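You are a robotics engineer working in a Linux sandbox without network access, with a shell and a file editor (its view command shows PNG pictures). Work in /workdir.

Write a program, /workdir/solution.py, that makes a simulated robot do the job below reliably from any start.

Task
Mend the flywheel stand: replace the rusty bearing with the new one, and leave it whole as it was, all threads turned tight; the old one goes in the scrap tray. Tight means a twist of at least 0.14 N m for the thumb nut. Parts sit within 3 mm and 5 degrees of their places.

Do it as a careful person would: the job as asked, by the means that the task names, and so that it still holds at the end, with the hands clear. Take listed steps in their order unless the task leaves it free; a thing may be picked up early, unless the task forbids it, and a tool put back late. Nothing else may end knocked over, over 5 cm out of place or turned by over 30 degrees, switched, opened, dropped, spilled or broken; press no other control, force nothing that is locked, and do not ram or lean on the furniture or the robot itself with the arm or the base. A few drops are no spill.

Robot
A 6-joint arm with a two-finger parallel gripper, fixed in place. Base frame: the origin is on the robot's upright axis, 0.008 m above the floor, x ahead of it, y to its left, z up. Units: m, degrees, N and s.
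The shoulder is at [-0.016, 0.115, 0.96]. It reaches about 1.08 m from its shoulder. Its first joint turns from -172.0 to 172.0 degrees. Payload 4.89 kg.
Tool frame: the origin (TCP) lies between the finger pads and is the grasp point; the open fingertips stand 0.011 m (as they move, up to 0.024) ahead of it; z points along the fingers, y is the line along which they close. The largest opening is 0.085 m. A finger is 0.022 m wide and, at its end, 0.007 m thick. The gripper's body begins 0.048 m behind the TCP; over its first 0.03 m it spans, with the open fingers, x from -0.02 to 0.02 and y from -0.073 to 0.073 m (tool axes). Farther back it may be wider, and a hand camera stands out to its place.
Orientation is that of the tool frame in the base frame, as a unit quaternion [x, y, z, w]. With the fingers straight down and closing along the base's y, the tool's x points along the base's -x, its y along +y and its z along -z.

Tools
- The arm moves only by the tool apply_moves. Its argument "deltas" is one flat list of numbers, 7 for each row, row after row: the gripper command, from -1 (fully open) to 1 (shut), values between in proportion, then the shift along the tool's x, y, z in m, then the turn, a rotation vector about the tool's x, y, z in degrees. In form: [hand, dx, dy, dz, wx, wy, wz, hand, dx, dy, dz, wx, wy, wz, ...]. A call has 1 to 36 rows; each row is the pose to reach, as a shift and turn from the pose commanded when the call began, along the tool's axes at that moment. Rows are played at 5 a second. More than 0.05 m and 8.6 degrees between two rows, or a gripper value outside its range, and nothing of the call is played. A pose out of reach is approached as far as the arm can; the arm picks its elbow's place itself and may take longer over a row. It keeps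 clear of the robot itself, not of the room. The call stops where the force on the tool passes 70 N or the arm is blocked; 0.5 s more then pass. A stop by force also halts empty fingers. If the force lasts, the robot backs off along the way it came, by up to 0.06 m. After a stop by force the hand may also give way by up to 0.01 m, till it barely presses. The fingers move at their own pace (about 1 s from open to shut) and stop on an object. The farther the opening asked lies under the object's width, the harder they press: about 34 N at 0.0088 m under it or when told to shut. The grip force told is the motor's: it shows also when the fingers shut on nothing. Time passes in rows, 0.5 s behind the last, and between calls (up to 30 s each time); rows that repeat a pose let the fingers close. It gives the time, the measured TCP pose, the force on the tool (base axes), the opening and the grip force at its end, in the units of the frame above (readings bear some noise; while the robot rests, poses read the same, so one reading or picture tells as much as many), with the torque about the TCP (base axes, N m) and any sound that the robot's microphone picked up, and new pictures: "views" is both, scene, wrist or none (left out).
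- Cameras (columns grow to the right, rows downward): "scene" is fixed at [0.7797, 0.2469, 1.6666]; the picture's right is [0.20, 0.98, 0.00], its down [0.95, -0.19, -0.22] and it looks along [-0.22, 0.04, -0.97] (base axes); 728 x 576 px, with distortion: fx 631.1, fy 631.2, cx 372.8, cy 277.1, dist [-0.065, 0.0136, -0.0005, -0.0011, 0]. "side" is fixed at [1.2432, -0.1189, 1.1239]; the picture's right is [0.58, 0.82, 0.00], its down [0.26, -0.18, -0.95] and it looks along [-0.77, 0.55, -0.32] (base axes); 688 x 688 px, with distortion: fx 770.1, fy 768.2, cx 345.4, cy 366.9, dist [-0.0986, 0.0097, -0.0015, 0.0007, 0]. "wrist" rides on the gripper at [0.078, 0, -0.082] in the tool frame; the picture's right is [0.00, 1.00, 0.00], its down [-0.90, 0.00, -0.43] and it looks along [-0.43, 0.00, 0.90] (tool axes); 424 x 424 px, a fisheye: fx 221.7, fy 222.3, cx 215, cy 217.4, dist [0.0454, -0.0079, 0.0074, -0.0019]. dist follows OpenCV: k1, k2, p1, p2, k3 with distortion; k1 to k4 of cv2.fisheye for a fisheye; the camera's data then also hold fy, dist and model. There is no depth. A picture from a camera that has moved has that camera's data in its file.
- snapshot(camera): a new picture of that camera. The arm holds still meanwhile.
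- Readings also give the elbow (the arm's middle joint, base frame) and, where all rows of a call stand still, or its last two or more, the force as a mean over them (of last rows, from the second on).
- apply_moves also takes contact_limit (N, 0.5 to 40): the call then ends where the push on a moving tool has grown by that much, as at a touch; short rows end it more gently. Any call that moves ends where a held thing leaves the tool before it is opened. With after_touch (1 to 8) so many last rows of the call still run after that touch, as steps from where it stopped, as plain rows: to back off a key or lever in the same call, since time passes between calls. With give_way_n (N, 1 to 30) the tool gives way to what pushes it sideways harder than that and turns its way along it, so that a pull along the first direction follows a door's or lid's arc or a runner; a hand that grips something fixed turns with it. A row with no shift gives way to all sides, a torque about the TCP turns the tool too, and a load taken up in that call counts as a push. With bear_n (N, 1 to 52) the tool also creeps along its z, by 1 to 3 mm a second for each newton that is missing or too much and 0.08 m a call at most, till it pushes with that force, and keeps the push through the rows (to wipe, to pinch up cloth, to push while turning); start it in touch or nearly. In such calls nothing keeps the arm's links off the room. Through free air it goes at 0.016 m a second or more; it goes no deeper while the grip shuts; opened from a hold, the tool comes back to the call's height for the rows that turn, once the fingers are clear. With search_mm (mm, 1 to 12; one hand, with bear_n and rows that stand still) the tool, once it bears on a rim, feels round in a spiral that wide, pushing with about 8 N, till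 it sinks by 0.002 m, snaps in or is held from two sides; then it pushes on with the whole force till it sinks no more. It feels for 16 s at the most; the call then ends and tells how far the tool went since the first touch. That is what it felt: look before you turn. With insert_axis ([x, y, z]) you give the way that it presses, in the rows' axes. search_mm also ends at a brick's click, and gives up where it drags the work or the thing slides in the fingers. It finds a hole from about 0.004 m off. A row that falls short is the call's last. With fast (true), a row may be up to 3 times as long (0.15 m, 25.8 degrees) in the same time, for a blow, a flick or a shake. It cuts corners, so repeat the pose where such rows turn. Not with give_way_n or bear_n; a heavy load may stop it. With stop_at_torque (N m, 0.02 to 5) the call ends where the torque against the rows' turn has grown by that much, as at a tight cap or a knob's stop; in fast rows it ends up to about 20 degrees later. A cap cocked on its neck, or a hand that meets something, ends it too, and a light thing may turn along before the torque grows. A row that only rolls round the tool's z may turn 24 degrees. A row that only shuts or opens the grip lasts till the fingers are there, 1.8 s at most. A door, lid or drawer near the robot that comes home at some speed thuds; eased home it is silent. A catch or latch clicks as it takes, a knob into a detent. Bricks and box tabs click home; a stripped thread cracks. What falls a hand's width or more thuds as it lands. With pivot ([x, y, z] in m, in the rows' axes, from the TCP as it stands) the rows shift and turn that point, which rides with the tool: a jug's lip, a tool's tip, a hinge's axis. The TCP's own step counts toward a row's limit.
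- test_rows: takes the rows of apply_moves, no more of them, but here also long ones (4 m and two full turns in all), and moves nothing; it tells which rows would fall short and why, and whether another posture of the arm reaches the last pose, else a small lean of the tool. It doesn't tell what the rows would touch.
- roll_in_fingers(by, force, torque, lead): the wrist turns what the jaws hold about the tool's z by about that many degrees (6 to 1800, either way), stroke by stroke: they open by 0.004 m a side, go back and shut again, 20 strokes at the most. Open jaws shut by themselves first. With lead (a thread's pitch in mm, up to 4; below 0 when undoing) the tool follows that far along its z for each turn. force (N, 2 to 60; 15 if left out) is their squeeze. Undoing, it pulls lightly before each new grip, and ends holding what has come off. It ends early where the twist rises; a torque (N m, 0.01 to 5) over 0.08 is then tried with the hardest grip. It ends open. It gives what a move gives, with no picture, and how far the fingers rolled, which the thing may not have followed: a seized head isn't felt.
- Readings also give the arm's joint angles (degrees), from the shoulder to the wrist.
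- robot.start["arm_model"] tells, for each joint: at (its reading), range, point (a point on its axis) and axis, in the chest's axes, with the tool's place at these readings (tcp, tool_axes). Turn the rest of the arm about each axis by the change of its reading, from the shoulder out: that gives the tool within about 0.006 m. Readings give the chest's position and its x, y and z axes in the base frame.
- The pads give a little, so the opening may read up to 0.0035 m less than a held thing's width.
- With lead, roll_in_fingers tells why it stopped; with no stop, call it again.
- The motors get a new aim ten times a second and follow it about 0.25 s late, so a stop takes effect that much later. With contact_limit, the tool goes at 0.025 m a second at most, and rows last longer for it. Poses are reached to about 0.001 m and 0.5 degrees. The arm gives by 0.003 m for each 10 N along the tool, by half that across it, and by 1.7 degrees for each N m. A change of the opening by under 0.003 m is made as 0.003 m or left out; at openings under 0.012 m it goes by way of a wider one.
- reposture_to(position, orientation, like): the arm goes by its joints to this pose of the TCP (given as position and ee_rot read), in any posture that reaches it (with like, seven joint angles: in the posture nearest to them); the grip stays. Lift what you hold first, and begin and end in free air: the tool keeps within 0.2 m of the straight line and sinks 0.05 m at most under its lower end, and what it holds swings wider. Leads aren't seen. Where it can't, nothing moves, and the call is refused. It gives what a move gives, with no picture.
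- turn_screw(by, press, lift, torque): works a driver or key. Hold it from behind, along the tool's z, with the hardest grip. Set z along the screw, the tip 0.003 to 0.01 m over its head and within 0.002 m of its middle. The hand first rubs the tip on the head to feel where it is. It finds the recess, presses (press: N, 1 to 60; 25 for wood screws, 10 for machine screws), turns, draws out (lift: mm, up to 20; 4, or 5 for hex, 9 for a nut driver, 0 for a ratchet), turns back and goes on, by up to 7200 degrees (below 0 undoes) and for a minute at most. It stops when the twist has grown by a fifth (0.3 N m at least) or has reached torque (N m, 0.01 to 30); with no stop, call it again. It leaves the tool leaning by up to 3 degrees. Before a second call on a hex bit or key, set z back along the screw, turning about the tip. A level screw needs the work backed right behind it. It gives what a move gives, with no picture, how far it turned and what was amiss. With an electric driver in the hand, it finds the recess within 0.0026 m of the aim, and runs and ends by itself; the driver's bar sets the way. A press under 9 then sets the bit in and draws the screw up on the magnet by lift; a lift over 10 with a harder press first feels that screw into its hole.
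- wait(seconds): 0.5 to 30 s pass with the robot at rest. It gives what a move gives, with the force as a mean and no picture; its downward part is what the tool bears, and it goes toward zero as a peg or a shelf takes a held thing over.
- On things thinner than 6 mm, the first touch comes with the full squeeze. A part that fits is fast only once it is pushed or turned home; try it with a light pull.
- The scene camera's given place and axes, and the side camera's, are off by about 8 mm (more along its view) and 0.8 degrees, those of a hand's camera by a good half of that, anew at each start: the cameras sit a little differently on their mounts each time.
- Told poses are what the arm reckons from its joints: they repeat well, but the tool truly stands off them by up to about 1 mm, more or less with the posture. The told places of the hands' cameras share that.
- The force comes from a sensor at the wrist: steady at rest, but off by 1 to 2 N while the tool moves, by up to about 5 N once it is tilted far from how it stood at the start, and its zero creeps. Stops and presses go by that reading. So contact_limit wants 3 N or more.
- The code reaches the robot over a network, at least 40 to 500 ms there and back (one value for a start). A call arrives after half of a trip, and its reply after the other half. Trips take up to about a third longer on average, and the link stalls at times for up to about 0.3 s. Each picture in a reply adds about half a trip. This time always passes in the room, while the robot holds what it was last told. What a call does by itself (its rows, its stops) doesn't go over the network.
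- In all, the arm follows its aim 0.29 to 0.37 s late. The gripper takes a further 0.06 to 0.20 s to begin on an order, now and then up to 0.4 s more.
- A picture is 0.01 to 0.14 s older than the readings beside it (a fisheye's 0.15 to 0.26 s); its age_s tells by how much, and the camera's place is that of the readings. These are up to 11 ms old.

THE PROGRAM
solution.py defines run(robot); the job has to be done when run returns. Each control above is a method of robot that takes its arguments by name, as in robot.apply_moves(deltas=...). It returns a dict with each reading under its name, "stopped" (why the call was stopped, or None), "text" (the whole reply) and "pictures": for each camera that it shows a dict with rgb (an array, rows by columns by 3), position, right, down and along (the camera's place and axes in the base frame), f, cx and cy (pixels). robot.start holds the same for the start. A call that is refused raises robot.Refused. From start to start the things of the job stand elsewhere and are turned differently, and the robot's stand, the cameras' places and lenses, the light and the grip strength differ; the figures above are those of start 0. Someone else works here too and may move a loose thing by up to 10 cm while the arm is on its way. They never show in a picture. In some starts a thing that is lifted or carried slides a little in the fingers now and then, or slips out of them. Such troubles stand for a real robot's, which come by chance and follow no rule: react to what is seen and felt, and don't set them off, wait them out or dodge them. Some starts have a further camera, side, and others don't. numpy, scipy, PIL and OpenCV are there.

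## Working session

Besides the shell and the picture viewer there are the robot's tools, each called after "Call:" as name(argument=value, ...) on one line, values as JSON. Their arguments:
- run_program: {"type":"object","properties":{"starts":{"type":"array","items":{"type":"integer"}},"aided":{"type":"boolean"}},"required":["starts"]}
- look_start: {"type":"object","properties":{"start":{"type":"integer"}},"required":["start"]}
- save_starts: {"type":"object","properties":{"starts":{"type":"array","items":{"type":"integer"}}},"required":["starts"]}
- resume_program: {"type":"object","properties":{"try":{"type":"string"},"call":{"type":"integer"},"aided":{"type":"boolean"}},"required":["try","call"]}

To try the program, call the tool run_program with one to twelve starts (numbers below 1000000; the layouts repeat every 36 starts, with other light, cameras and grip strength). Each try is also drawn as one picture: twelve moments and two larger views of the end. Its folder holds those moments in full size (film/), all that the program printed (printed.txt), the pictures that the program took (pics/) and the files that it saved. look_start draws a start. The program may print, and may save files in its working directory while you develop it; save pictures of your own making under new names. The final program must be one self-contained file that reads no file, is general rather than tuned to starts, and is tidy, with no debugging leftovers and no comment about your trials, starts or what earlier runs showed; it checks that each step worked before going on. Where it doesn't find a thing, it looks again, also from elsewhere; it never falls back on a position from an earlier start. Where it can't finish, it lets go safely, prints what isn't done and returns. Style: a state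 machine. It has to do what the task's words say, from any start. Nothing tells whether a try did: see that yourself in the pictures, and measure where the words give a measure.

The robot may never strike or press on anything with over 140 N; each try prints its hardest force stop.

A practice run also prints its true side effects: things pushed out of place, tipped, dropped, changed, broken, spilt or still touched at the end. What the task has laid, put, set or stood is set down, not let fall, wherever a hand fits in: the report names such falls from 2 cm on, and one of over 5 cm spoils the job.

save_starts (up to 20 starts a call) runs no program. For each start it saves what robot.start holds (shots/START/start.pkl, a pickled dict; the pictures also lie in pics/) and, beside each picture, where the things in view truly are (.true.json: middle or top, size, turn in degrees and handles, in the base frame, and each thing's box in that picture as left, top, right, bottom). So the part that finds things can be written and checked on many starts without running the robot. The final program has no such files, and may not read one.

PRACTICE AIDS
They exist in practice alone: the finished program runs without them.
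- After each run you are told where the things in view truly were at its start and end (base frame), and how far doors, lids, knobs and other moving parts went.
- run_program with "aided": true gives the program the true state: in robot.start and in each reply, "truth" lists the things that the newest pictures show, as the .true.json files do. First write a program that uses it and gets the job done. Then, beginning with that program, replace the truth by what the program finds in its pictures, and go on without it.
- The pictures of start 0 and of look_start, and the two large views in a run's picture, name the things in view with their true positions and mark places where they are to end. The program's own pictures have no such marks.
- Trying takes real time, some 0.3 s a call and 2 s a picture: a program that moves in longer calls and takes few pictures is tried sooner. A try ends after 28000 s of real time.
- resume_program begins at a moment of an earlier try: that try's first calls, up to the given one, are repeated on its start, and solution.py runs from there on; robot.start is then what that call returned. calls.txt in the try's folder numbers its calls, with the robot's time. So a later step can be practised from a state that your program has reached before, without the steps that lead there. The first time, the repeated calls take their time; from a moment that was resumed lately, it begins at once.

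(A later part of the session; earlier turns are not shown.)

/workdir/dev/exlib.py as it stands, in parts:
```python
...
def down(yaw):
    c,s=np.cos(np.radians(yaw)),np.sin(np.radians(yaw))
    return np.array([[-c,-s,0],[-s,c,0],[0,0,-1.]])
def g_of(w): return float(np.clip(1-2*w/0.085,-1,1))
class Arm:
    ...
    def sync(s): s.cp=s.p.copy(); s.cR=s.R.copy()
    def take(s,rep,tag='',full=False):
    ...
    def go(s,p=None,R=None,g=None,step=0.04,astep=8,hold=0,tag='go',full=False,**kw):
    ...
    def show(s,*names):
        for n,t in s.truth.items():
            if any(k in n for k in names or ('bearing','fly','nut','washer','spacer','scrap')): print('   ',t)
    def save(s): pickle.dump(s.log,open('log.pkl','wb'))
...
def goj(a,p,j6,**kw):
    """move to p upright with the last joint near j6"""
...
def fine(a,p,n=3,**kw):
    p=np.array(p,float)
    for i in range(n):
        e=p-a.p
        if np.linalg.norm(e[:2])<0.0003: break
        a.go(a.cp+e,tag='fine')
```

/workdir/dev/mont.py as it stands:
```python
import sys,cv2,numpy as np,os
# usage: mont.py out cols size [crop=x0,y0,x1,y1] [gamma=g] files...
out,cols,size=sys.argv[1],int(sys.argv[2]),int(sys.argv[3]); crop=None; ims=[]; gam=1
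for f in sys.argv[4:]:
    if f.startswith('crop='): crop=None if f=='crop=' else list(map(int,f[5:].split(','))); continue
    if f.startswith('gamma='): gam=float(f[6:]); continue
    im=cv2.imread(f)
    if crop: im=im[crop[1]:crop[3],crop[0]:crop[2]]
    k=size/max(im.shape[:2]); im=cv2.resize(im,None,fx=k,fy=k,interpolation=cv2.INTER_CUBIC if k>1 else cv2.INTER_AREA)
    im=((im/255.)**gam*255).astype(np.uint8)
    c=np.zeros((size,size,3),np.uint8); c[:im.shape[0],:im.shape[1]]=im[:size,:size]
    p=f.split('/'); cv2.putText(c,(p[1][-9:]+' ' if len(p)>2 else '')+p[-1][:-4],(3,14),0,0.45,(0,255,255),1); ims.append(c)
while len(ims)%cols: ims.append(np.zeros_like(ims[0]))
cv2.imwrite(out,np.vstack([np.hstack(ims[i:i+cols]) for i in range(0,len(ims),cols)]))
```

View /workdir/v/a.jpg

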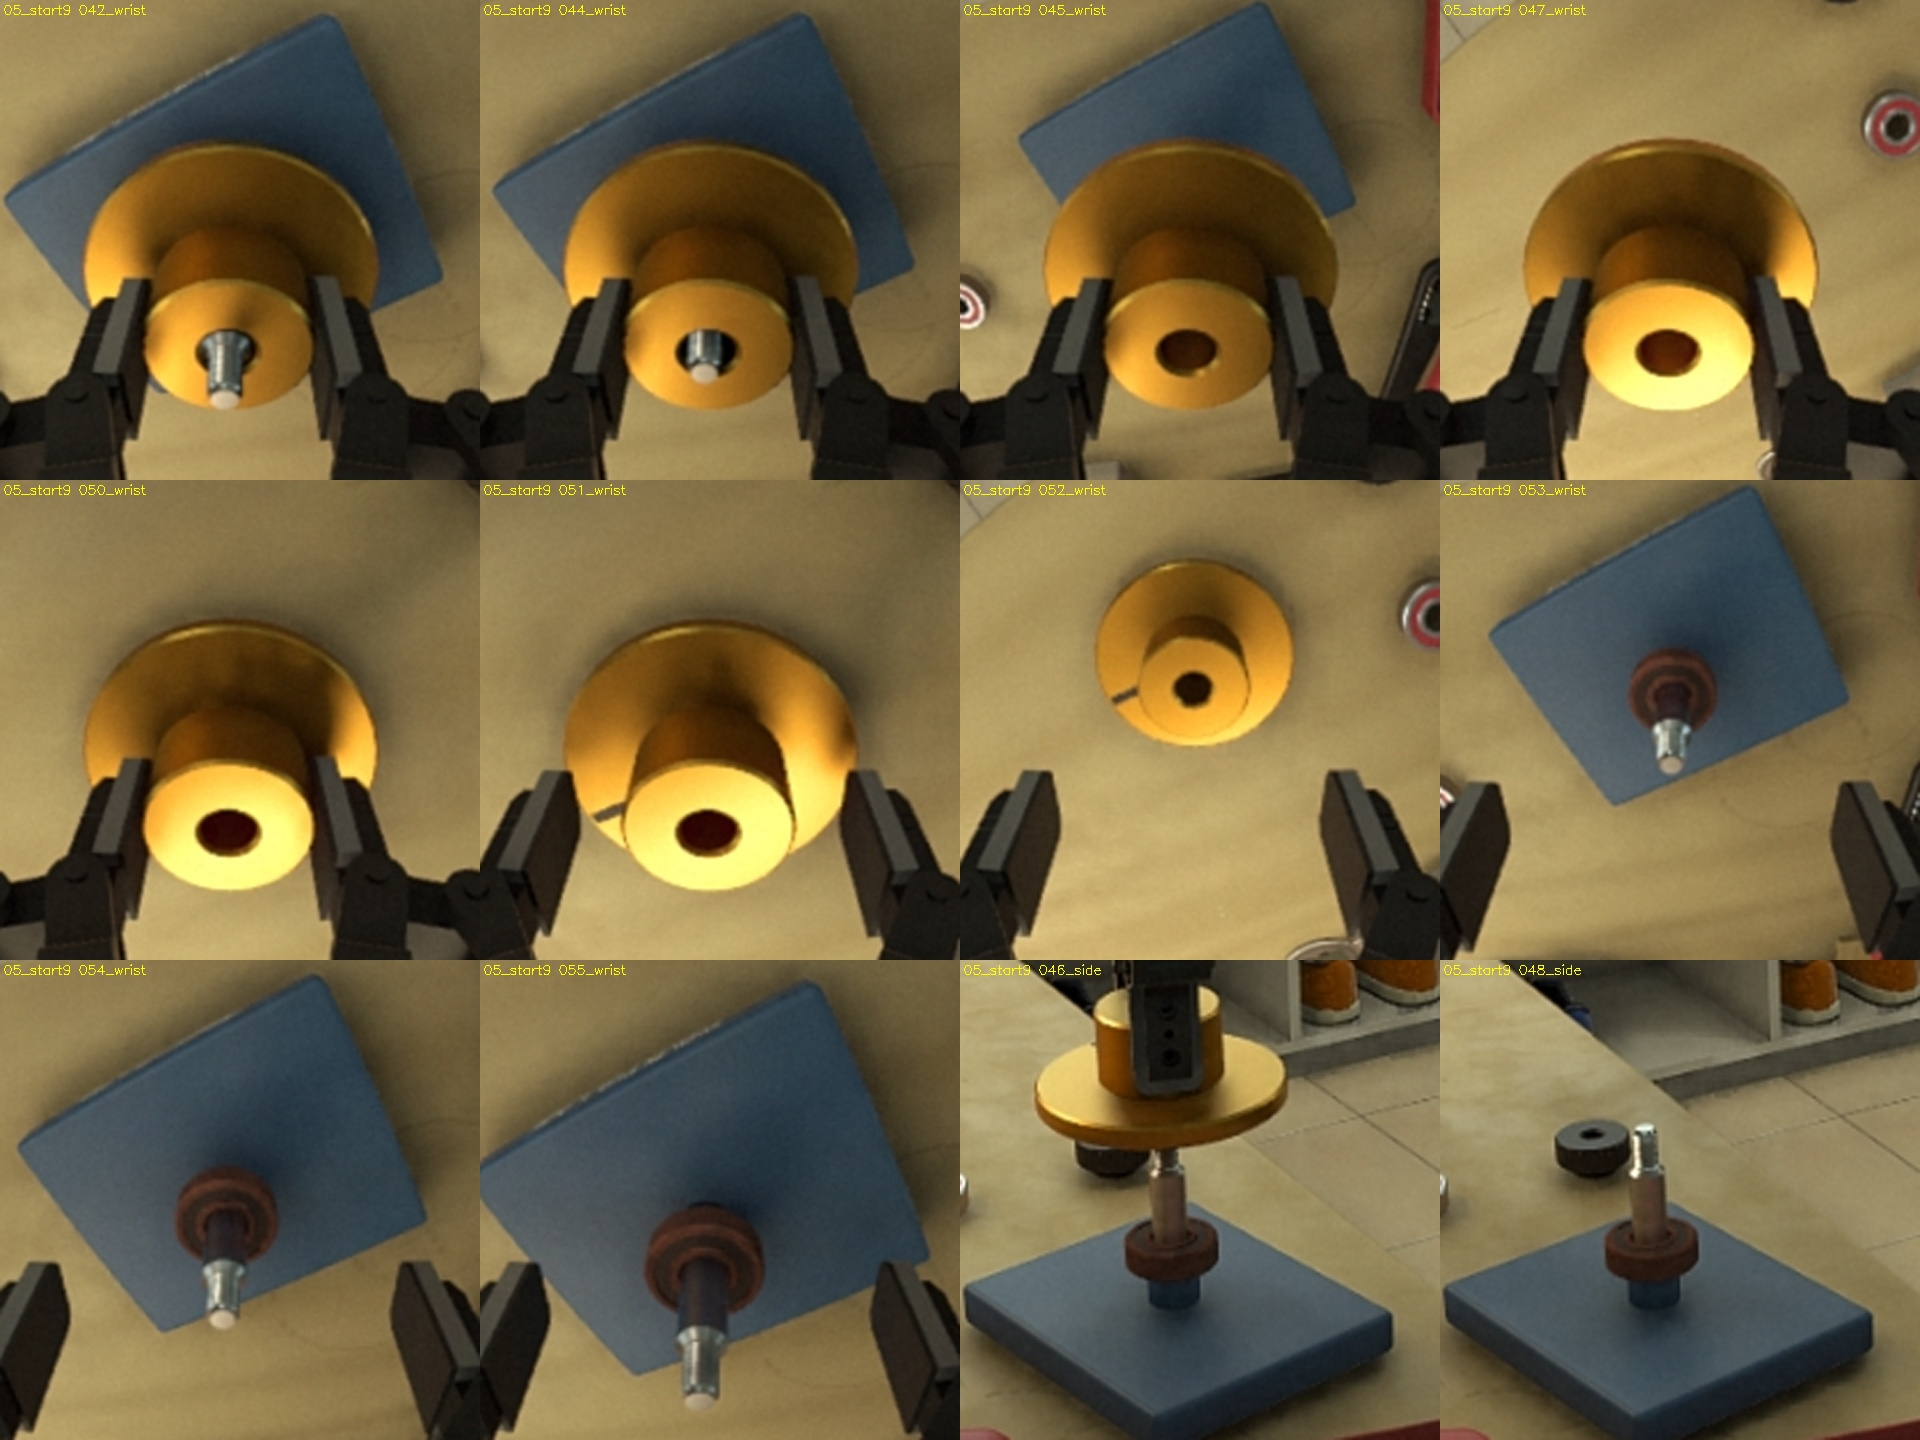

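```bash
cd /workdir; grep -n "test\|'text'" runs/005_start9/printed.txt | cut -c1-700; cat > dev/e4.py <<'E'
def run(robot):
    a=Arm.__new__(Arm); a.r=robot; a.g=-1; a.truth={}; a.log=[]
    a.take(robot.start); a.take(robot.wait(seconds=0.5),'wait'); a.sync()
    c=np.array([0.3168,0.7826]); zt=0.766
    a.go([*c,0.822],g=g_of(0.05),contact_limit=5)
    a.go(g=1,hold=4,views='wrist')
    for k in range(3):
        a.go(a.cp+[0,0,0.004],step=0.002,hold=2); print(a.rep['mean force'])
    a.go([*c,0.885],step=0.004,hold=2,views='wrist'); a.show('rusty')
    t=[0.163,0.789]
    a.go([*t,0.885],down(-23+90))
    a.go([*t,0.81],views='wrist')
    a.go([*t,0.78],contact_limit=4,step=0.002,views='wrist'); a.show('rusty')
    a.go(g=g_of(0.041),hold=2,views='wrist'); a.show('rusty')
    a.go([*t,0.89],views='wrist')
    b=[0.4695,0.7955]
    goj(a,[*b,0.89],0,g=g_of(0.06),views='wrist')
    a.go([*b,0.81],views='wrist')
    a.go([*b,0.7905],views='wrist',contact_limit=5)
    a.go(g=1,hold=4,views='wrist'); a.show('new')
    a.go([*b,0.885],views='wrist')
    goj(a,[*c,0.885],0,views='wrist'); fine(a,[*c,0.885]); a.show('new')
    a.go(a.cp+[0,0,-0.07],contact_limit=6,step=0.003,views='wrist'); a.show('new')
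    a.go(hold=10,bear_n=15,views='wrist',full=True); a.show('new'); a.sync()
    a.go(g=g_of(0.05),hold=2,views='wrist'); a.show('new')
    a.go([*c,0.89],views='wrist'); a.show('new')
    f=[0.5606,0.741]
    goj(a,[*f,0.89],0,g=g_of(0.07))
    a.go([*f,0.83]); fine(a,[*f,0.83])
    a.go(a.cp+[0,0,-0.028],contact_limit=5)
    a.go(g=1,hold=4,views='wrist')
    a.go([*f,0.895])
    goj(a,[*c,0.895],0,views='wrist'); fine(a,[*c,0.895]); a.show('brass')
    a.go(a.cp+[0,0,-0.07],contact_limit=8,step=0.003,views='wrist'); a.show('brass')
    a.go(hold=10,bear_n=15,views='wrist'); a.show('brass'); a.sync()
    a.go(g=g_of(0.06),hold=2,views='wrist'); a.show('brass')
    a.go([*c,0.89],views='wrist')
    f=[0.4504,0.7205]
    goj(a,[*f,0.89],0,g=g_of(0.05))
    a.go([*f,0.82]); fine(a,[*f,0.82])
    a.go(a.cp+[0,0,-0.026],contact_limit=5)
    a.go(g=1,hold=4,views='wrist')
    a.go([*f,0.89])
    goj(a,[*c,0.89],0,views='wrist'); fine(a,[*c,0.89]); a.show('nut')
    a.go(a.cp+[0,0,-0.03],contact_limit=4,step=0.002,views='wrist'); a.show('nut')
    a.save()
E
cat dev/exlib.py dev/e4.py > solution.py; cat runs/005_start9/calls.txt | tail -1
```

```text
3:{'stopped': None, 'text': 'would fall short: row 1 (row 1: joint 3 at its end (1 is at the shoulder); short by 0.406 m and 0.0 degrees; no clear posture reaches the last pose from here)', 'would fall short': 'row 1 (row 1: joint 3 at its end (1 is at the shoulder); short by 0.406 m and 0.0 degrees; no clear posture reaches the last pose from here)', 'truth': [{'name': 'flywheel stand base', 'centre': [0.316, 0.783, 0.807], 'size': [0.12, 0.1, 0.082], 'yaw': 1.0, 'tilt': 0, 'foot_top_z': [0.766, 0.848]}, {'name': 'new bearing', 'centre': [0.469, 0.796, 0.771], 'size': [0.032, 0.032, 0.01], 'yaw': -78.0, 'tilt': 0, 'foot_top_z':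 [0.766, 0.776]}, {'name': 'brass flywheel', 'centre': [0.316, 0
4:{'stopped': None, 'text': 'every row is in reach', 'every row is in reach': '', 'truth': [{'name': 'flywheel stand base', 'centre': [0.316, 0.783, 0.807], 'size': [0.12, 0.1, 0.082], 'yaw': 1.0, 'tilt': 0, 'foot_top_z': [0.766, 0.848]}, {'name': 'new bearing', 'centre': [0.469, 0.796, 0.771], 'size': [0.032, 0.032, 0.01], 'yaw': -78.0, 'tilt': 0, 'foot_top_z': [0.766, 0.776]}, {'name': 'brass flywheel', 'centre': [0.316, 0.783, 0.817], 'size': [0.084, 0.084, 0.034], 'yaw': 1.0, 'tilt': 0, 'foot_top_z': [0.8, 0.834]}, {'name': 'thumb nut', 'centre': [0.449, 0.721, 0.774], 'size': [0.03, 0.03, 0.016], 'yaw': 173.0, 'tilt': 0, 'foot_top_z': [0.766, 0.782]}, {'name': 'scrap', 'top': [0.163, 0.
64:    {'name': 'battery test button', 'centre': [0.769, 0.956, 0.787], 'handles': [[0.769, 0.956, 0.789]], 'moves': 'slides', 'axis': [0.0, 0.0, -1.0], 'now': -0.0, 'shut_open': [0.0, 0.002]}
66:    {'name': 'battery tester', 'centre': [0.778, 1.004, 0.796], 'size': [0.063, 0.126, 0.06], 'yaw': -10.0, 'tilt': 0, 'foot_top_z': [0.766, 0.826]}
45 260.4 s apply_moves
```

Call:
resume_program(try="005_start9", call=45, aided=true)

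```text
start 9: the program ran to its end; ended at 346 s after 48 calls; force stops 1, the hardest at 70 N; side effects: fw wheel is still touched; picture: runs/006_start9/film.png
truly, at the start (base frame, m): flywheel stand base middle [0.316, 0.783, 0.807], turned 1.0 degrees; new bearing middle [0.469, 0.796, 0.771], turned -78.0 degrees; brass flywheel middle [0.316, 0.783, 0.817], turned 1.0 degrees; thumb nut middle [0.316, 0.783, 0.843], turned 1.0 degrees; scrap top [0.163, 0.789, 0.77], turned -23.0 degrees; scrap tray middle [0.163, 0.789, 0.776], turned -23.0 degrees
truly, at the end (base frame, m): flywheel stand base middle [0.451, 0.725, 0.807], turned -47.0 degrees; new bearing middle [0.452, 0.725, 0.803], turned -113.0 degrees; brass flywheel middle [0.317, 0.786, 0.847], turned -1.0 degrees; thumb nut middle [0.514, 0.681, 0.774], turned -174.0 degrees; rusty bearing middle [0.161, 0.789, 0.775], turned 5.0 degrees; scrap top [0.162, 0.789, 0.77], turned -23.0 degrees; scrap tray middle [0.162, 0.789, 0.776], turned -23.0 degrees; stapler arm middle [0.252, 0.96, 0.805], turned to -0.0 degrees (shut 0.0, open 9.0); stapler middle [0.252, 0.958, 0.781], turned 60.0 degrees; pencil sharpener crank middle [0.407, 1.007, 0.836], turned to 0.0 degrees (shut 0.0, open 360.0); expired gym card middle [0.486, 0.988, 0.813], turned 80.0 degrees; filament spool middle [0.175, 1.012, 0.786], turned 30.0 degrees; plywood offcut middle [0.313, 1.049, 0.769], turned 65.0 degrees; expired bus card middle [0.522, 0.982, 0.813], turned 80.0 degrees; card rack middle [0.52, 0.982, 0.781], turned -10.0 degrees; expired library card middle [0.554, 0.977, 0.813], turned 80.0 degrees
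truly, parts that move: stapler arm turns from 0 (shut) to 9 (open) degrees: -0 at the start, -0 to -0 on the way, -0 at the end; pencil sharpener crank turns from 0 (shut) to 360 (open) degrees: 0 at the start, 0 to 0 on the way, 0 at the end; calculator zero key slides from 0 (shut) to 2 (open) mm: -0 at the start, -0 to -0 on the way, -0 at the end; calculator point key slides from 0 (shut) to 2 (open) mm: -0 at the start, -0 to -0 on the way, -0 at the end; calculator two key slides from 0 (shut) to 2 (open) mm: -0 at the start, -0 to -0 on the way, -0 at the end; filament printer switch turns from -11 (shut) to 11 (open) degrees: -11 at the start, -11 to -11 on the way, -11 at the end; pencil clamp slides from 0 (shut) to 20 (open) mm: 20 at the start, 20 to 20 on the way, 20 at the end; calculator one key slides from 0 (shut) to 2 (open) mm: -0 at the start, -0 to -0 on the way, -0 at the end
0, 'tilt': 0, 'foot_top_z': [0.833, 0.868]}
go t 324.6 p [0.3163 0.7822 0.8831] yaw 62.3 z [-0.0007 -0.0027] F [0.1, -0.3, 0.0] T [0.05, 0.03, 0.0] w 0.0601 0.2 None j6 0.2
go t 326.1 p [0.4463 0.7229 0.8836] yaw 52.9 z [-0.008   0.0027] F [-9.9, 3.7, 1.0] T [0.15, 0.1, 0.09] w 0.0517 4.6 None j6 -0.5
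go t 327.3 p [0.4443 0.7266 0.8515] yaw 53.0 z [-0.0143  0.0197] F [-2.4, 0.2, 4.0] T [0.04, 0.13, 0.01] w 0.048 1.5 stopped in row 2: the force on the tool passed its limit at 70 N (the readings are from after the stop); the commanded pose is now the measured one j6 -0.7
fine t 329.0 p [0.4449 0.7266 0.8315] yaw 53.2 z [-0.0125  0.034 ] F [-14.6, 12.3, 23.1] T [-0.03, 0.12, 0.08] w 0.0513 15.0 None j6 -1.2
fine t 330.6 p [0.4468 0.7251 0.8269] yaw 53.4 z [-0.0207  0.0411] F [-23.9, 22.3, 34.2] T [0.16, 0.28, 0.11] w 0.0552 23.3 None j6 -1.5
fine t 331.8 p [0.4516 0.7207 0.8262] yaw 53.1 z [-0.0215  0.0474] F [-24.1, 21.8, 45.9] T [-0.15, 0.52, -0.12] w 0.0563 31.2 None j6 -1.9
go t 332.9 p [0.4494 0.7225 0.8278] yaw 53.5 z [-0.0225  0.0446] F [-9.6, 4.5, 6.7] T [-0.24, -0.08, 0.02] w 0.0495 7.1 stopped in row 1: the force on the tool changed by as much as was asked; the commanded pose now lies on the row's line, as far along as the tool got j6 -2.0
go t 335.0 p [0.4471 0.7243 0.8305] yaw 53.8 z [-0.0217  0.0473] F [-16.2, 7.1, 11.4] T [-0.34, -0.18, -0.01] w 0.0411 36.5 None j6 -2.1
go t 336.1 p [0.4543 0.7187 0.8857] yaw 53.2 z [-0.0277  0.0465] F [-0.4, 0.0, -5.8] T [-0.01, -0.03, -0.01] w 0.0411 36.8 None j6 -2.2
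go t 338.5 p [0.3212 0.7809 0.8878] yaw 62.4 z [-0.0048  0.0041] F [0.2, -0.7, -5.3] T [0.09, 0.04, 0.01] w 0.0411 35.9 None j6 -0.4
fine t 340.3 p [0.3161 0.7836 0.8902] yaw 62.4 z [-0.0048  0.0041] F [0.1, -0.2, -5.4] T [0.02, 0.04, 0.0] w 0.0411 36.3 None j6 0.0
fine t 341.2 p [0.3171 0.7816 0.8891] yaw 62.4 z [-0.0065  0.0031] F [-0.4, 0.2, -4.9] T [-0.03, -0.05, 0.01] w 0.0411 36.3 None j6 -0.1
fine t 342.1 p [0.317  0.7829 0.8904] yaw 62.4 z [-0.0048  0.0041] F [0.0, -0.4, -5.2] T [0.05, 0.01, 0.0] w 0.0411 36.5 None j6 -0.1
    {'name': 'thumb nut', 'centre': [0.514, 0.681, 0.774], 'size': [0.03, 0.03, 0.016], 'yaw': -174.0, 'tilt': 0, 'foot_top_z': [0.766, 0.782]}
go t 346.0 p [0.3169 0.7829 0.8607] yaw 62.4 z [-0.0048  0.0041] F [-0.2, -0.3, -4.8] T [0.04, -0.02, 0.02] w 0.0411 36.7 None j6 -0.1
    {'name': 'thumb nut', 'centre': [0.514, 0.681, 0.774], 'size': [0.03, 0.03, 0.016], 'yaw': -174.0, 'tilt': 0, 'foot_top_z': [0.766, 0.782]}
```

```bash
cd /workdir; R=runs/006_start9; grep -v "^chest\|^elbow" $R/printed.txt | sed 's/the force on the tool changed.*got/TOUCH/' | cut -c1-190 | head -64;  python3 dev/mont.py v/a.jpg 6 320 crop=110,130,320,340 $(ls $R/pics/*wrist.png | head -24)
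```

```text
 t 260.4 p [0.316  0.7822 0.8249] yaw 62.6 z [0.0017 0.001 ] F [-0.1, 0.0, 0.7] T [0.01, -0.01, 0.02] w 0.0851 0.1 None j6 0.0
wait t 261.5 p [0.3161 0.7823 0.8245] yaw 62.6 z [0.0017 0.001 ] F [-0.2, -0.1, 0.4] T [0.02, -0.03, 0.02] w 0.0851 0.0 None j6 0.0
go t 263.0 p [0.3173 0.7827 0.8226] yaw 62.6 z [0.0017 0.001 ] F [-0.1, -0.3, 0.6] T [0.05, -0.01, 0.02] w 0.0499 0.0 None j6 -0.1
go t 265.1 p [0.3177 0.7825 0.8228] yaw 62.6 z [0.0045 0.0004] F [2.4, -1.6, 0.8] T [0.06, -0.01, 0.01] w 0.0317 36.5 None j6 -0.1
go t 266.9 p [0.3177 0.7825 0.8228] yaw 62.6 z [0.0045 0.0004] F [4.8, 1.5, -4.8] T [0.13, -0.02, 0.02] w 0.0317 36.8 None j6 -0.1
[4.51, 1.62, -4.91]
go t 268.6 p [0.3167 0.7827 0.8258] yaw 62.5 z [ 0.0021 -0.0034] F [0.5, -2.5, -11.8] T [-0.01, -0.04, 0.01] w 0.0317 36.6 None j6 -0.1
[1.03, -1.35, -11.54]
go t 270.2 p [0.3167 0.7828 0.8303] yaw 62.5 z [ 0.001  -0.0017] F [0.4, -1.1, -11.2] T [0.05, 0.06, -0.01] w 0.0317 36.9 None j6 -0.1
[0.36, -1.11, -11.26]
go t 273.9 p [0.3173 0.7826 0.8852] yaw 62.5 z [0.0017 0.001 ] F [0.1, -0.5, -0.4] T [0.08, 0.02, 0.0] w 0.0317 37.1 None j6 -0.1
    {'name': 'rusty bearing', 'centre': [0.316, 0.783, 0.865], 'size': [0.032, 0.032, 0.01], 'yaw': 1.0, 'tilt': 0, 'foot_top_z': [0.86, 0.871]}
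go t 275.5 p [0.1626 0.7888 0.8853] yaw 67.0 z [-0.0028  0.0006] F [0.5, -0.6, 0.2] T [0.1, 0.08, 0.01] w 0.0317 36.2 None j6 5.9
go t 276.6 p [0.1629 0.7891 0.8109] yaw 66.9 z [-0.0028  0.0006] F [-0.1, -0.5, -0.1] T [0.08, 0.0, 0.02] w 0.0317 36.9 None j6 5.9
go t 279.4 p [0.1628 0.789  0.7951] yaw 66.9 z [-0.0028  0.0006] F [-0.2, -0.3, 1.0] T [0.08, -0.02, 0.02] w 0.0317 36.4 stopped in row 11: TOUCH j6 5.9
    {'name': 'rusty bearing', 'centre': [0.161, 0.789, 0.775], 'size': [0.032, 0.032, 0.01], 'yaw': 5.0, 'tilt': 0, 'foot_top_z': [0.77, 0.78]}
go t 280.9 p [0.1628 0.789  0.7951] yaw 66.9 z [-0.0028  0.0006] F [0.0, -0.4, 0.6] T [0.06, -0.01, 0.02] w 0.0405 0.0 None j6 5.9
    {'name': 'rusty bearing', 'centre': [0.161, 0.789, 0.775], 'size': [0.032, 0.032, 0.01], 'yaw': 5.0, 'tilt': 0, 'foot_top_z': [0.77, 0.78]}
go t 282.3 p [0.1628 0.7887 0.8899] yaw 66.9 z [-0.0028  0.0006] F [-0.5, -0.6, 0.0] T [0.09, -0.08, 0.01] w 0.0407 0.1 None j6 5.9
go t 284.6 p [0.47   0.7957 0.8908] yaw 54.2 z [0.0045 0.    ] F [-0.1, 0.0, 0.7] T [0.0, -0.04, 0.01] w 0.0607 0.0 None j6 0.0
go t 285.7 p [0.4694 0.7953 0.8102] yaw 54.3 z [ 0.0054 -0.0017] F [-0.3, -0.2, 0.6] T [0.05, -0.05, 0.0] w 0.0607 0.1 None j6 0.0
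go t 287.2 p [0.4696 0.7955 0.7912] yaw 54.3 z [ 0.0072 -0.0008] F [-0.4, -0.4, 0.8] T [0.06, -0.05, 0.02] w 0.0605 0.1 None j6 0.0
go t 289.8 p [0.4696 0.7956 0.7915] yaw 54.3 z [ 0.0072 -0.0008] F [-0.3, -0.5, 0.9] T [0.08, -0.05, 0.02] w 0.0317 36.8 None j6 0.0
    {'name': 'new bearing', 'centre': [0.468, 0.796, 0.771], 'size': [0.032, 0.032, 0.01], 'yaw': -78.0, 'tilt': 0, 'foot_top_z': [0.766, 0.776]}
go t 291.1 p [0.4698 0.7957 0.8855] yaw 54.3 z [ 0.0072 -0.0008] F [0.5, -0.3, -0.5] T [0.04, 0.07, 0.0] w 0.0317 36.8 None j6 0.0
go t 292.8 p [0.317  0.7827 0.8851] yaw 62.5 z [-0.001   0.0017] F [0.1, -0.6, 0.1] T [0.1, 0.02, 0.01] w 0.0317 36.8 None j6 -0.1
    {'name': 'new bearing', 'centre': [0.315, 0.783, 0.865], 'size': [0.032, 0.032, 0.01], 'yaw': -70.0, 'tilt': 0, 'foot_top_z': [0.86, 0.87]}
go t 295.9 p [0.317  0.783  0.8573] yaw 62.5 z [-0.001   0.0017] F [-0.2, -0.6, 0.8] T [0.12, -0.03, 0.01] w 0.0317 36.7 stopped in row 12: TOUCH j6 -0.1
    {'name': 'new bearing', 'centre': [0.316, 0.783, 0.837], 'size': [0.032, 0.032, 0.01], 'yaw': -70.0, 'tilt': 0, 'foot_top_z': [0.832, 0.842]}
## go clock: 298.8
position: [0.3169, 0.783, 0.8573]
ee_rot: [-0.519, 0.855, 0.001, 0.001]
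force: [-1.4, -3.8, 15.4]
mean force: [-1.4, -3.27, 13.34]
torque: [0.03, 0.05, 0.03]
gripper_width: 0.0317
grasp_force: 36.9
joint angles: [62.4, 52.9, 0.0, 54.6, 107.6, 89.9, -0.1]
joints allow a turn about the tool's z of: [170.0, -170.0]
    {'name': 'new bearing', 'centre': [0.316, 0.783, 0.837], 'size': [0.032, 0.032, 0.01], 'yaw': -70.0, 'tilt': 0, 'foot_top_z': [0.832, 0.842]}
go t 301.0 p [0.317  0.783  0.8574] yaw 62.5 z [-0.001   0.0017] F [0.0, -0.4, 0.2] T [0.07, 0.01, 0.02] w 0.0495 0.1 None j6 -0.1
    {'name': 'new bearing', 'centre': [0.316, 0.783, 0.837], 'size': [0.032, 0.032, 0.01], 'yaw': -70.0, 'tilt': 0, 'foot_top_z': [0.832, 0.842]}
go t 301.9 p [0.3171 0.7828 0.8818] yaw 62.5 z [-0.001   0.0017] F [0.0, -0.6, 0.2] T [0.1, 0.01, 0.0] w 0.0495 0.1 None j6 -0.1
    {'name': 'new bearing', 'centre': [0.316, 0.783, 0.837], 'size': [0.032, 0.032, 0.01], 'yaw': -70.0, 'tilt': 0, 'foot_top_z': [0.832, 0.842]}
go t 304.2 p [0.5605 0.7404 0.8827] yaw 47.4 z [0.0037 0.0016] F [-0.3, -0.3, -0.1] T [0.04, -0.05, 0.0] w 0.0708 0.1 None j6 -0.1
go t 305.3 p [0.5605 0.7404 0.8223] yaw 47.5 z [ 0.0034 -0.0029] F [0.0, -0.1, 0.7] T [0.02, 0.0, 0.02] w 0.0708 0.1 None j6 -0.1
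fine t 306.2 p [0.5602 0.7414 0.8306] yaw 47.5 z [ 0.0045 -0.0002] F [-0.4, -0.5, 0.4] T [0.09, -0.05, -0.01] w 0.0708 0.0 None j6 0.0
fine t 307.1 p [0.5615 0.7405 0.8294] yaw 47.5 z [ 0.0045 -0.0002] F [0.0, -0.3, 0.1] T [0.05, 0.0, 0.0] w 0.0708 0.1 None j6 -0.1
fine t 308.0 p [0.5603 0.7413 0.8304] yaw 47.5 z [ 0.0045 -0.0002] F [0.0, -0.7, 0.3] T [0.12, 0.01, 0.0] w 0.0708 0.1 None j6 0.0
go t 309.8 p [0.5604 0.7414 0.8022] yaw 47.5 z [ 0.0045 -0.0002] F [0.1, -0.7, 0.1] T [0.11, 0.03, 0.02] w 0.0708 0.0 None j6 0.0
go t 312.3 p [0.5605 0.7412 0.802 ] yaw 47.5 z [ 0.0045 -0.0002] F [-0.8, 0.0, 0.6] T [0.02, -0.13, 0.01] w 0.0416 36.8 None j6 -0.1
go t 313.6 p [0.5609 0.7405 0.8874] yaw 47.5 z [ 0.0045 -0.0002] F [-0.4, -0.7, -5.9] T [0.11, -0.06, 0.0] w 0.0416 36.2 None j6 -0.1
go t 315.7 p [0.3167 0.7824 0.8867] yaw 62.3 z [-0.0007 -0.0027] F [0.0, -0.3, -5.1] T [0.07, 0.0, 0.0] w 0.0416 36.3 None j6 0.1
    {'name': 'brass flywheel', 'centre': [0.315, 0.782, 0.868], 'size': [0.084, 0.084, 0.034], 'yaw': 0.0, 'tilt': 0, 'foot_top_z': [0.85, 0.885]}
go t 318.1 p [0.3171 0.7828 0.8698] yaw 62.3 z [-0.0007 -0.0027] F [-0.1, 0.0, -4.1] T [0.02, -0.02, 0.02] w 0.0416 37.1 stopped in row 9: TOUCH j6 0.1
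    {'name': 'brass flywheel', 'centre': [0.316, 0.783, 0.851], 'size': [0.084, 0.084, 0.034], 'yaw': 0.0, 'tilt': 0, 'foot_top_z': [0.833, 0.868]}
go t 321.1 p [0.3172 0.7828 0.8698] yaw 62.3 z [-0.0017 -0.001 ] F [-1.6, -3.3, 10.4] T [-0.04, 0.02, 0.02] w 0.0416 36.8 None j6 0.1
    {'name': 'brass flywheel', 'centre': [0.316, 0.783, 0.851], 'size': [0.084, 0.084, 0.034], 'yaw': 0.0, 'tilt': 0, 'foot_top_z': [0.833, 0.868]}
go t 323.6 p [0.3172 0.7828 0.8698] yaw 62.3 z [-0.0007 -0.0027] F [-0.2, 0.0, 0.7] T [0.01, -0.04, 0.0] w 0.0601 0.1 None j6 0.1
    {'name': 'brass flywheel', 'centre': [0.316, 0.783, 0.851], 'size': [0.084, 0.084, 0.034], 'yaw': 0.0, 'tilt': 0, 'foot_top_z': [0.833, 0.868]}
go t 324.6 p [0.3163 0.7822 0.8831] yaw 62.3 z [-0.0007 -0.0027] F [0.1, -0.3, 0.0] T [0.05, 0.03, 0.0] w 0.0601 0.2 None j6 0.2
go t 326.1 p [0.4463 0.7229 0.8836] yaw 52.9 z [-0.008   0.0027] F [-9.9, 3.7, 1.0] T [0.15, 0.1, 0.09] w 0.0517 4.6 None j6 -0.5
go t 327.3 p [0.4443 0.7266 0.8515] yaw 53.0 z [-0.0143  0.0197] F [-2.4, 0.2, 4.0] T [0.04, 0.13, 0.01] w 0.048 1.5 stopped in row 2: the force on the tool passed its limit at 70 N (the rea
fine t 329.0 p [0.4449 0.7266 0.8315] yaw 53.2 z [-0.0125  0.034 ] F [-14.6, 12.3, 23.1] T [-0.03, 0.12, 0.08] w 0.0513 15.0 None j6 -1.2
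```

View /workdir/v/a.jpg

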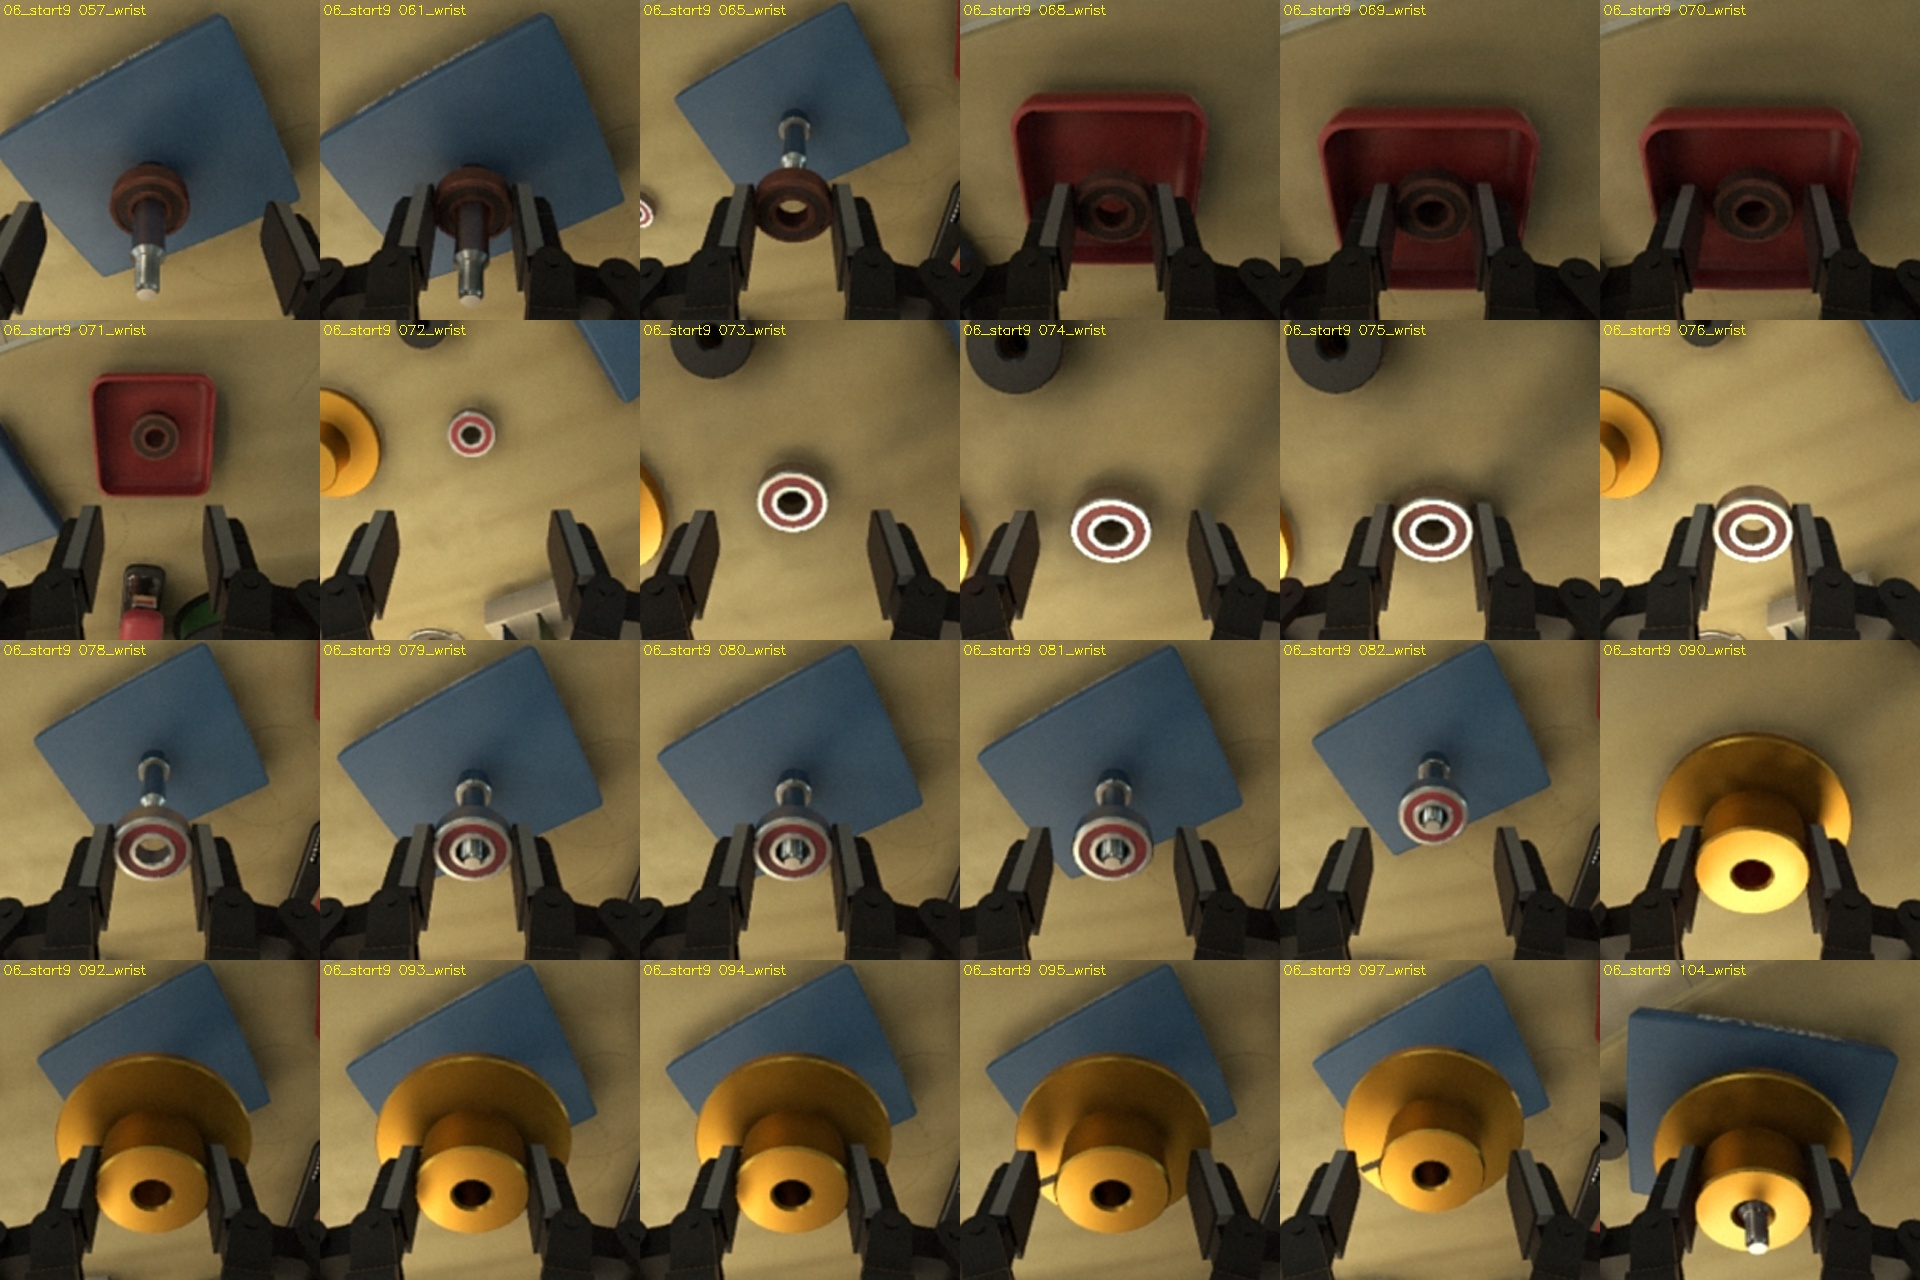

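```bash
cd /workdir; python3 - <<'E'
import pickle,numpy as np,cv2
from scipy.spatial.transform import Rotation as Rot
np.set_printoptions(precision=4,suppress=True,linewidth=160)
for s in list(range(10))+[36,37]:
    d=pickle.load(open(f'shots/{s}/start.pkl','rb')); w=d['pictures']['wrist']
    R=Rot.from_quat(d['ee_rot']).as_matrix(); p=np.array(d['position'])
    print(s,R.T@(w['position']-p),R.T@w['right'],R.T@w['along'],w['f'],w['fy'],w['cx'],w['cy'],w['dist'], d['pictures']['scene']['f'])
E
python3 dev/mont.py v/a.jpg 6 300 crop=70,230,190,350 $(for s in 0 1 2 3 4 5 6 7 8 9 36 37; do echo shots/$s/pics/000_wrist.png; done)
cat > dev/e5.py <<'E'
def run(robot):
    a=Arm.__new__(Arm); a.r=robot; a.g=-1; a.truth={}; a.log=[]
    a.take(robot.start); a.take(robot.wait(seconds=0.5),'wait'); a.sync()
    c=np.array([0.3168,0.7826]); zt=0.766
    a.go([*c,0.822],g=g_of(0.05),contact_limit=5)
    a.go(g=1,hold=4,views='wrist')
    for k in range(14):
        a.go(a.cp+[0,0,0.003],step=0.002,hold=2); print(a.rep['mean force'],[a.truth[n]['foot_top_z'] for n in ('flywheel stand base','rusty bearing')])
    a.go([*c,0.9],step=0.004,hold=2)
    for ax in range(3):
        for d in [0.3]*5+[-0.3]*5:
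            q=a.cp.copy(); q[ax]+=d/1000
            a.go(q,tag='small'); print('ERR',ax,d,np.round((a.cp-[*c,0.9])*1000,1),np.round((a.p-[*c,0.9])*1000,1),a.R[:2,2])
E
cat dev/exlib.py dev/e5.py > solution.py
```

```text
0 [ 0.077   0.0008 -0.0835] [-0.0018  1.      0.0008] [-0.4305 -0.0016  0.9025] 221.7 222.3 215.0 217.4 [ 0.0454 -0.0079  0.0074 -0.0019] 631.1
1 [ 0.0747  0.0008 -0.083 ] [ 0.0002  1.     -0.0008] [-0.4303  0.0008  0.9026] 221.7 222.3 215.0 217.4 [ 0.0454 -0.0079  0.0074 -0.0019] 592.1
2 [ 0.0752  0.0006 -0.0843] [0.0023 1.     0.0008] [-0.431   0.0002  0.9023] 221.7 222.3 215.0 217.4 [ 0.0454 -0.0079  0.0074 -0.0019] 631.5
3 [ 0.0756  0.0009 -0.0841] [-0.0006  1.      0.0007] [-0.4296 -0.0008  0.9031] 221.7 222.3 215.0 217.4 [ 0.0454 -0.0079  0.0074 -0.0019] 647.6
4 [ 0.0753  0.0007 -0.0843] [0.     1.     0.0005] [-0.4304 -0.0005  0.9027] 221.7 222.3 215.0 217.4 [ 0.0454 -0.0079  0.0074 -0.0019] 650.8
5 [ 0.0756  0.0008 -0.0839] [0.0019 1.     0.0015] [-0.4295 -0.0006  0.9031] 221.7 222.3 215.0 217.4 [ 0.0454 -0.0079  0.0074 -0.0019] 626.9
6 [ 0.0753  0.0007 -0.0842] [0.0007 1.     0.0012] [-0.4293 -0.0008  0.9032] 221.7 222.3 215.0 217.4 [ 0.0454 -0.0079  0.0074 -0.0019] 699.7
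7 [ 0.0757  0.0005 -0.0843] [-0.0008  1.     -0.0003] [-0.4307 -0.0002  0.9024] 221.7 222.3 215.0 217.4 [ 0.0454 -0.0079  0.0074 -0.0019] 743.7
8 [ 0.0753  0.0009 -0.0842] [-0.0021  1.      0.0002] [-0.4294 -0.0011  0.9031] 221.7 222.3 215.0 217.4 [ 0.0454 -0.0079  0.0074 -0.0019] 686.2
9 [ 0.0753  0.0007 -0.0843] [-0.0011  1.     -0.0009] [-0.4298  0.0003  0.903 ] 221.7 222.3 215.0 217.4 [ 0.0454 -0.0079  0.0074 -0.0019] 743.7
36 [ 0.0755  0.0006 -0.0843] [-0.0006  1.     -0.0013] [-0.4299  0.0009  0.9029] 221.7 222.3 215.0 217.4 [ 0.0454 -0.0079  0.0074 -0.0019] 691.3
37 [ 0.0756  0.0007 -0.084 ] [-0.0007  1.     -0.0015] [-0.4299  0.001   0.9029] 221.7 222.3 215.0 217.4 [ 0.0454 -0.0079  0.0074 -0.0019] 743.7
```

Call:
resume_program(try="005_start9", call=45, aided=true)

```text
start 9: the program ran to its end; ended at 316 s after 48 calls; force stops 0; side effects: fw rusty is still touched; picture: runs/007_start9/film.png
truly, at the start (base frame, m): flywheel stand base middle [0.316, 0.783, 0.807], turned 1.0 degrees; new bearing middle [0.469, 0.796, 0.771], turned -78.0 degrees; brass flywheel middle [0.316, 0.783, 0.817], turned 1.0 degrees; thumb nut middle [0.316, 0.783, 0.843], turned 1.0 degrees; scrap top [0.163, 0.789, 0.77], turned -23.0 degrees; scrap tray middle [0.163, 0.789, 0.776], turned -23.0 degrees
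truly, at the end (base frame, m): flywheel stand base middle [0.316, 0.782, 0.807], turned 1.0 degrees; new bearing middle [0.469, 0.796, 0.771], turned -78.0 degrees; brass flywheel middle [0.559, 0.742, 0.783], turned -15.0 degrees; thumb nut middle [0.449, 0.721, 0.774], turned 173.0 degrees; rusty bearing middle [0.316, 0.783, 0.88], turned 1.0 degrees; scrap top [0.163, 0.789, 0.77], turned -23.0 degrees; scrap tray middle [0.163, 0.789, 0.776], turned -23.0 degrees; stapler arm middle [0.252, 0.96, 0.805], turned to -0.0 degrees (shut 0.0, open 9.0); stapler middle [0.252, 0.958, 0.781], turned 60.0 degrees; pencil sharpener crank middle [0.407, 1.007, 0.836], turned to 0.0 degrees (shut 0.0, open 360.0); expired gym card middle [0.486, 0.988, 0.813], turned 80.0 degrees; filament spool middle [0.175, 1.012, 0.786], turned 30.0 degrees; expired bus card middle [0.522, 0.982, 0.813], turned 80.0 degrees; card rack middle [0.52, 0.982, 0.781], turned -10.0 degrees; expired library card middle [0.554, 0.977, 0.813], turned 80.0 degrees; filament printer start button middle [0.216, 1.104, 0.8], slid to -0.0 (shut 0.0, open 0.002)
truly, parts that move: stapler arm turns from 0 (shut) to 9 (open) degrees: -0 at the start, -0 to -0 on the way, -0 at the end; pencil sharpener crank turns from 0 (shut) to 360 (open) degrees: 0 at the start, 0 to 0 on the way, 0 at the end; filament printer switch turns from -11 (shut) to 11 (open) degrees: -11 at the start, -11 to -11 on the way, -11 at the end; filament printer start button slides from 0 (shut) to 2 (open) mm: -0 at the start, -0 to -0 on the way, -0 at the end
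0.5 0. ] [0.0017 0.001 ]
small t 305.3 p [0.3171 0.7831 0.9   ] yaw 62.6 z [0.0017 0.001 ] F [0.0, -0.5, -0.4] T [0.1, 0.0, 0.0] w 0.0317 36.7 None j6 -0.1
ERR 1 -0.3 [0.  0.6 0. ] [0.3 0.5 0. ] [0.0017 0.001 ]
small t 306.2 p [0.3171 0.7831 0.9   ] yaw 62.6 z [0.0017 0.001 ] F [0.1, -0.6, -0.5] T [0.1, 0.0, 0.01] w 0.0317 36.7 None j6 -0.1
ERR 1 -0.3 [0.  0.3 0. ] [0.3 0.5 0. ] [0.0017 0.001 ]
small t 307.1 p [0.3171 0.7831 0.9   ] yaw 62.6 z [0.0017 0.001 ] F [0.1, -0.4, -0.5] T [0.07, 0.02, 0.0] w 0.0317 36.6 None j6 -0.1
ERR 1 -0.3 [0. 0. 0.] [0.3 0.5 0. ] [0.0017 0.001 ]
small t 308.0 p [0.3172 0.7822 0.9008] yaw 62.6 z [0.0017 0.001 ] F [-0.1, -0.3, -0.2] T [0.05, -0.01, 0.0] w 0.0317 36.7 None j6 -0.1
ERR 2 0.3 [0.  0.  0.3] [ 0.4 -0.4  0.8] [0.0017 0.001 ]
small t 308.9 p [0.3171 0.7823 0.9004] yaw 62.6 z [0.0017 0.001 ] F [-0.2, -0.3, -0.2] T [0.05, -0.02, 0.0] w 0.0317 36.7 None j6 -0.1
ERR 2 0.3 [0.  0.  0.6] [ 0.3 -0.3  0.4] [0.0017 0.001 ]
small t 309.8 p [0.3171 0.7823 0.9013] yaw 62.6 z [0.0017 0.001 ] F [-0.1, -0.6, -0.3] T [0.09, 0.0, 0.0] w 0.0317 36.5 None j6 -0.1
ERR 2 0.3 [0.  0.  0.9] [ 0.3 -0.3  1.3] [0.0017 0.001 ]
small t 310.7 p [0.3171 0.7823 0.9013] yaw 62.6 z [0.0017 0.001 ] F [0.1, -0.7, -0.3] T [0.1, 0.01, 0.0] w 0.0317 36.5 None j6 -0.1
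ERR 2 0.3 [0.  0.  1.2] [ 0.3 -0.3  1.3] [0.0017 0.001 ]
small t 311.6 p [0.3171 0.7823 0.9013] yaw 62.6 z [0.0017 0.001 ] F [0.0, -0.7, -0.4] T [0.11, -0.01, 0.0] w 0.0317 36.8 None j6 -0.1
ERR 2 0.3 [0.  0.  1.5] [ 0.3 -0.3  1.3] [0.0017 0.001 ]
small t 312.4 p [0.3171 0.7823 0.9013] yaw 62.6 z [0.0017 0.001 ] F [-0.1, -0.7, -0.2] T [0.11, -0.02, 0.0] w 0.0317 36.8 None j6 -0.1
ERR 2 -0.3 [0.  0.  1.2] [ 0.3 -0.3  1.3] [0.0017 0.001 ]
small t 313.4 p [0.3171 0.7823 0.9013] yaw 62.6 z [0.0017 0.001 ] F [0.0, -0.5, -0.2] T [0.07, -0.01, -0.01] w 0.0317 36.7 None j6 -0.1
ERR 2 -0.3 [0.  0.  0.9] [ 0.3 -0.3  1.3] [0.0017 0.001 ]
small t 314.2 p [0.3171 0.7823 0.9013] yaw 62.6 z [0.0017 0.001 ] F [0.0, -0.4, -0.2] T [0.06, -0.01, 0.0] w 0.0317 36.6 None j6 -0.1
ERR 2 -0.3 [0.  0.  0.6] [ 0.3 -0.3  1.3] [0.0017 0.001 ]
small t 315.1 p [0.3172 0.7825 0.9004] yaw 62.6 z [0.0017 0.001 ] F [-0.6, -0.2, -0.3] T [0.04, -0.08, 0.01] w 0.0317 37.0 None j6 -0.1
ERR 2 -0.3 [0.  0.  0.3] [ 0.4 -0.1  0.4] [0.0017 0.001 ]
small t 316.0 p [0.3172 0.7825 0.9004] yaw 62.6 z [0.0017 0.001 ] F [-0.1, -0.2, -0.1] T [0.03, -0.01, 0.0] w 0.0317 36.9 None j6 -0.1
ERR 2 -0.3 [0. 0. 0.] [ 0.4 -0.1  0.4] [0.0017 0.001 ]
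```

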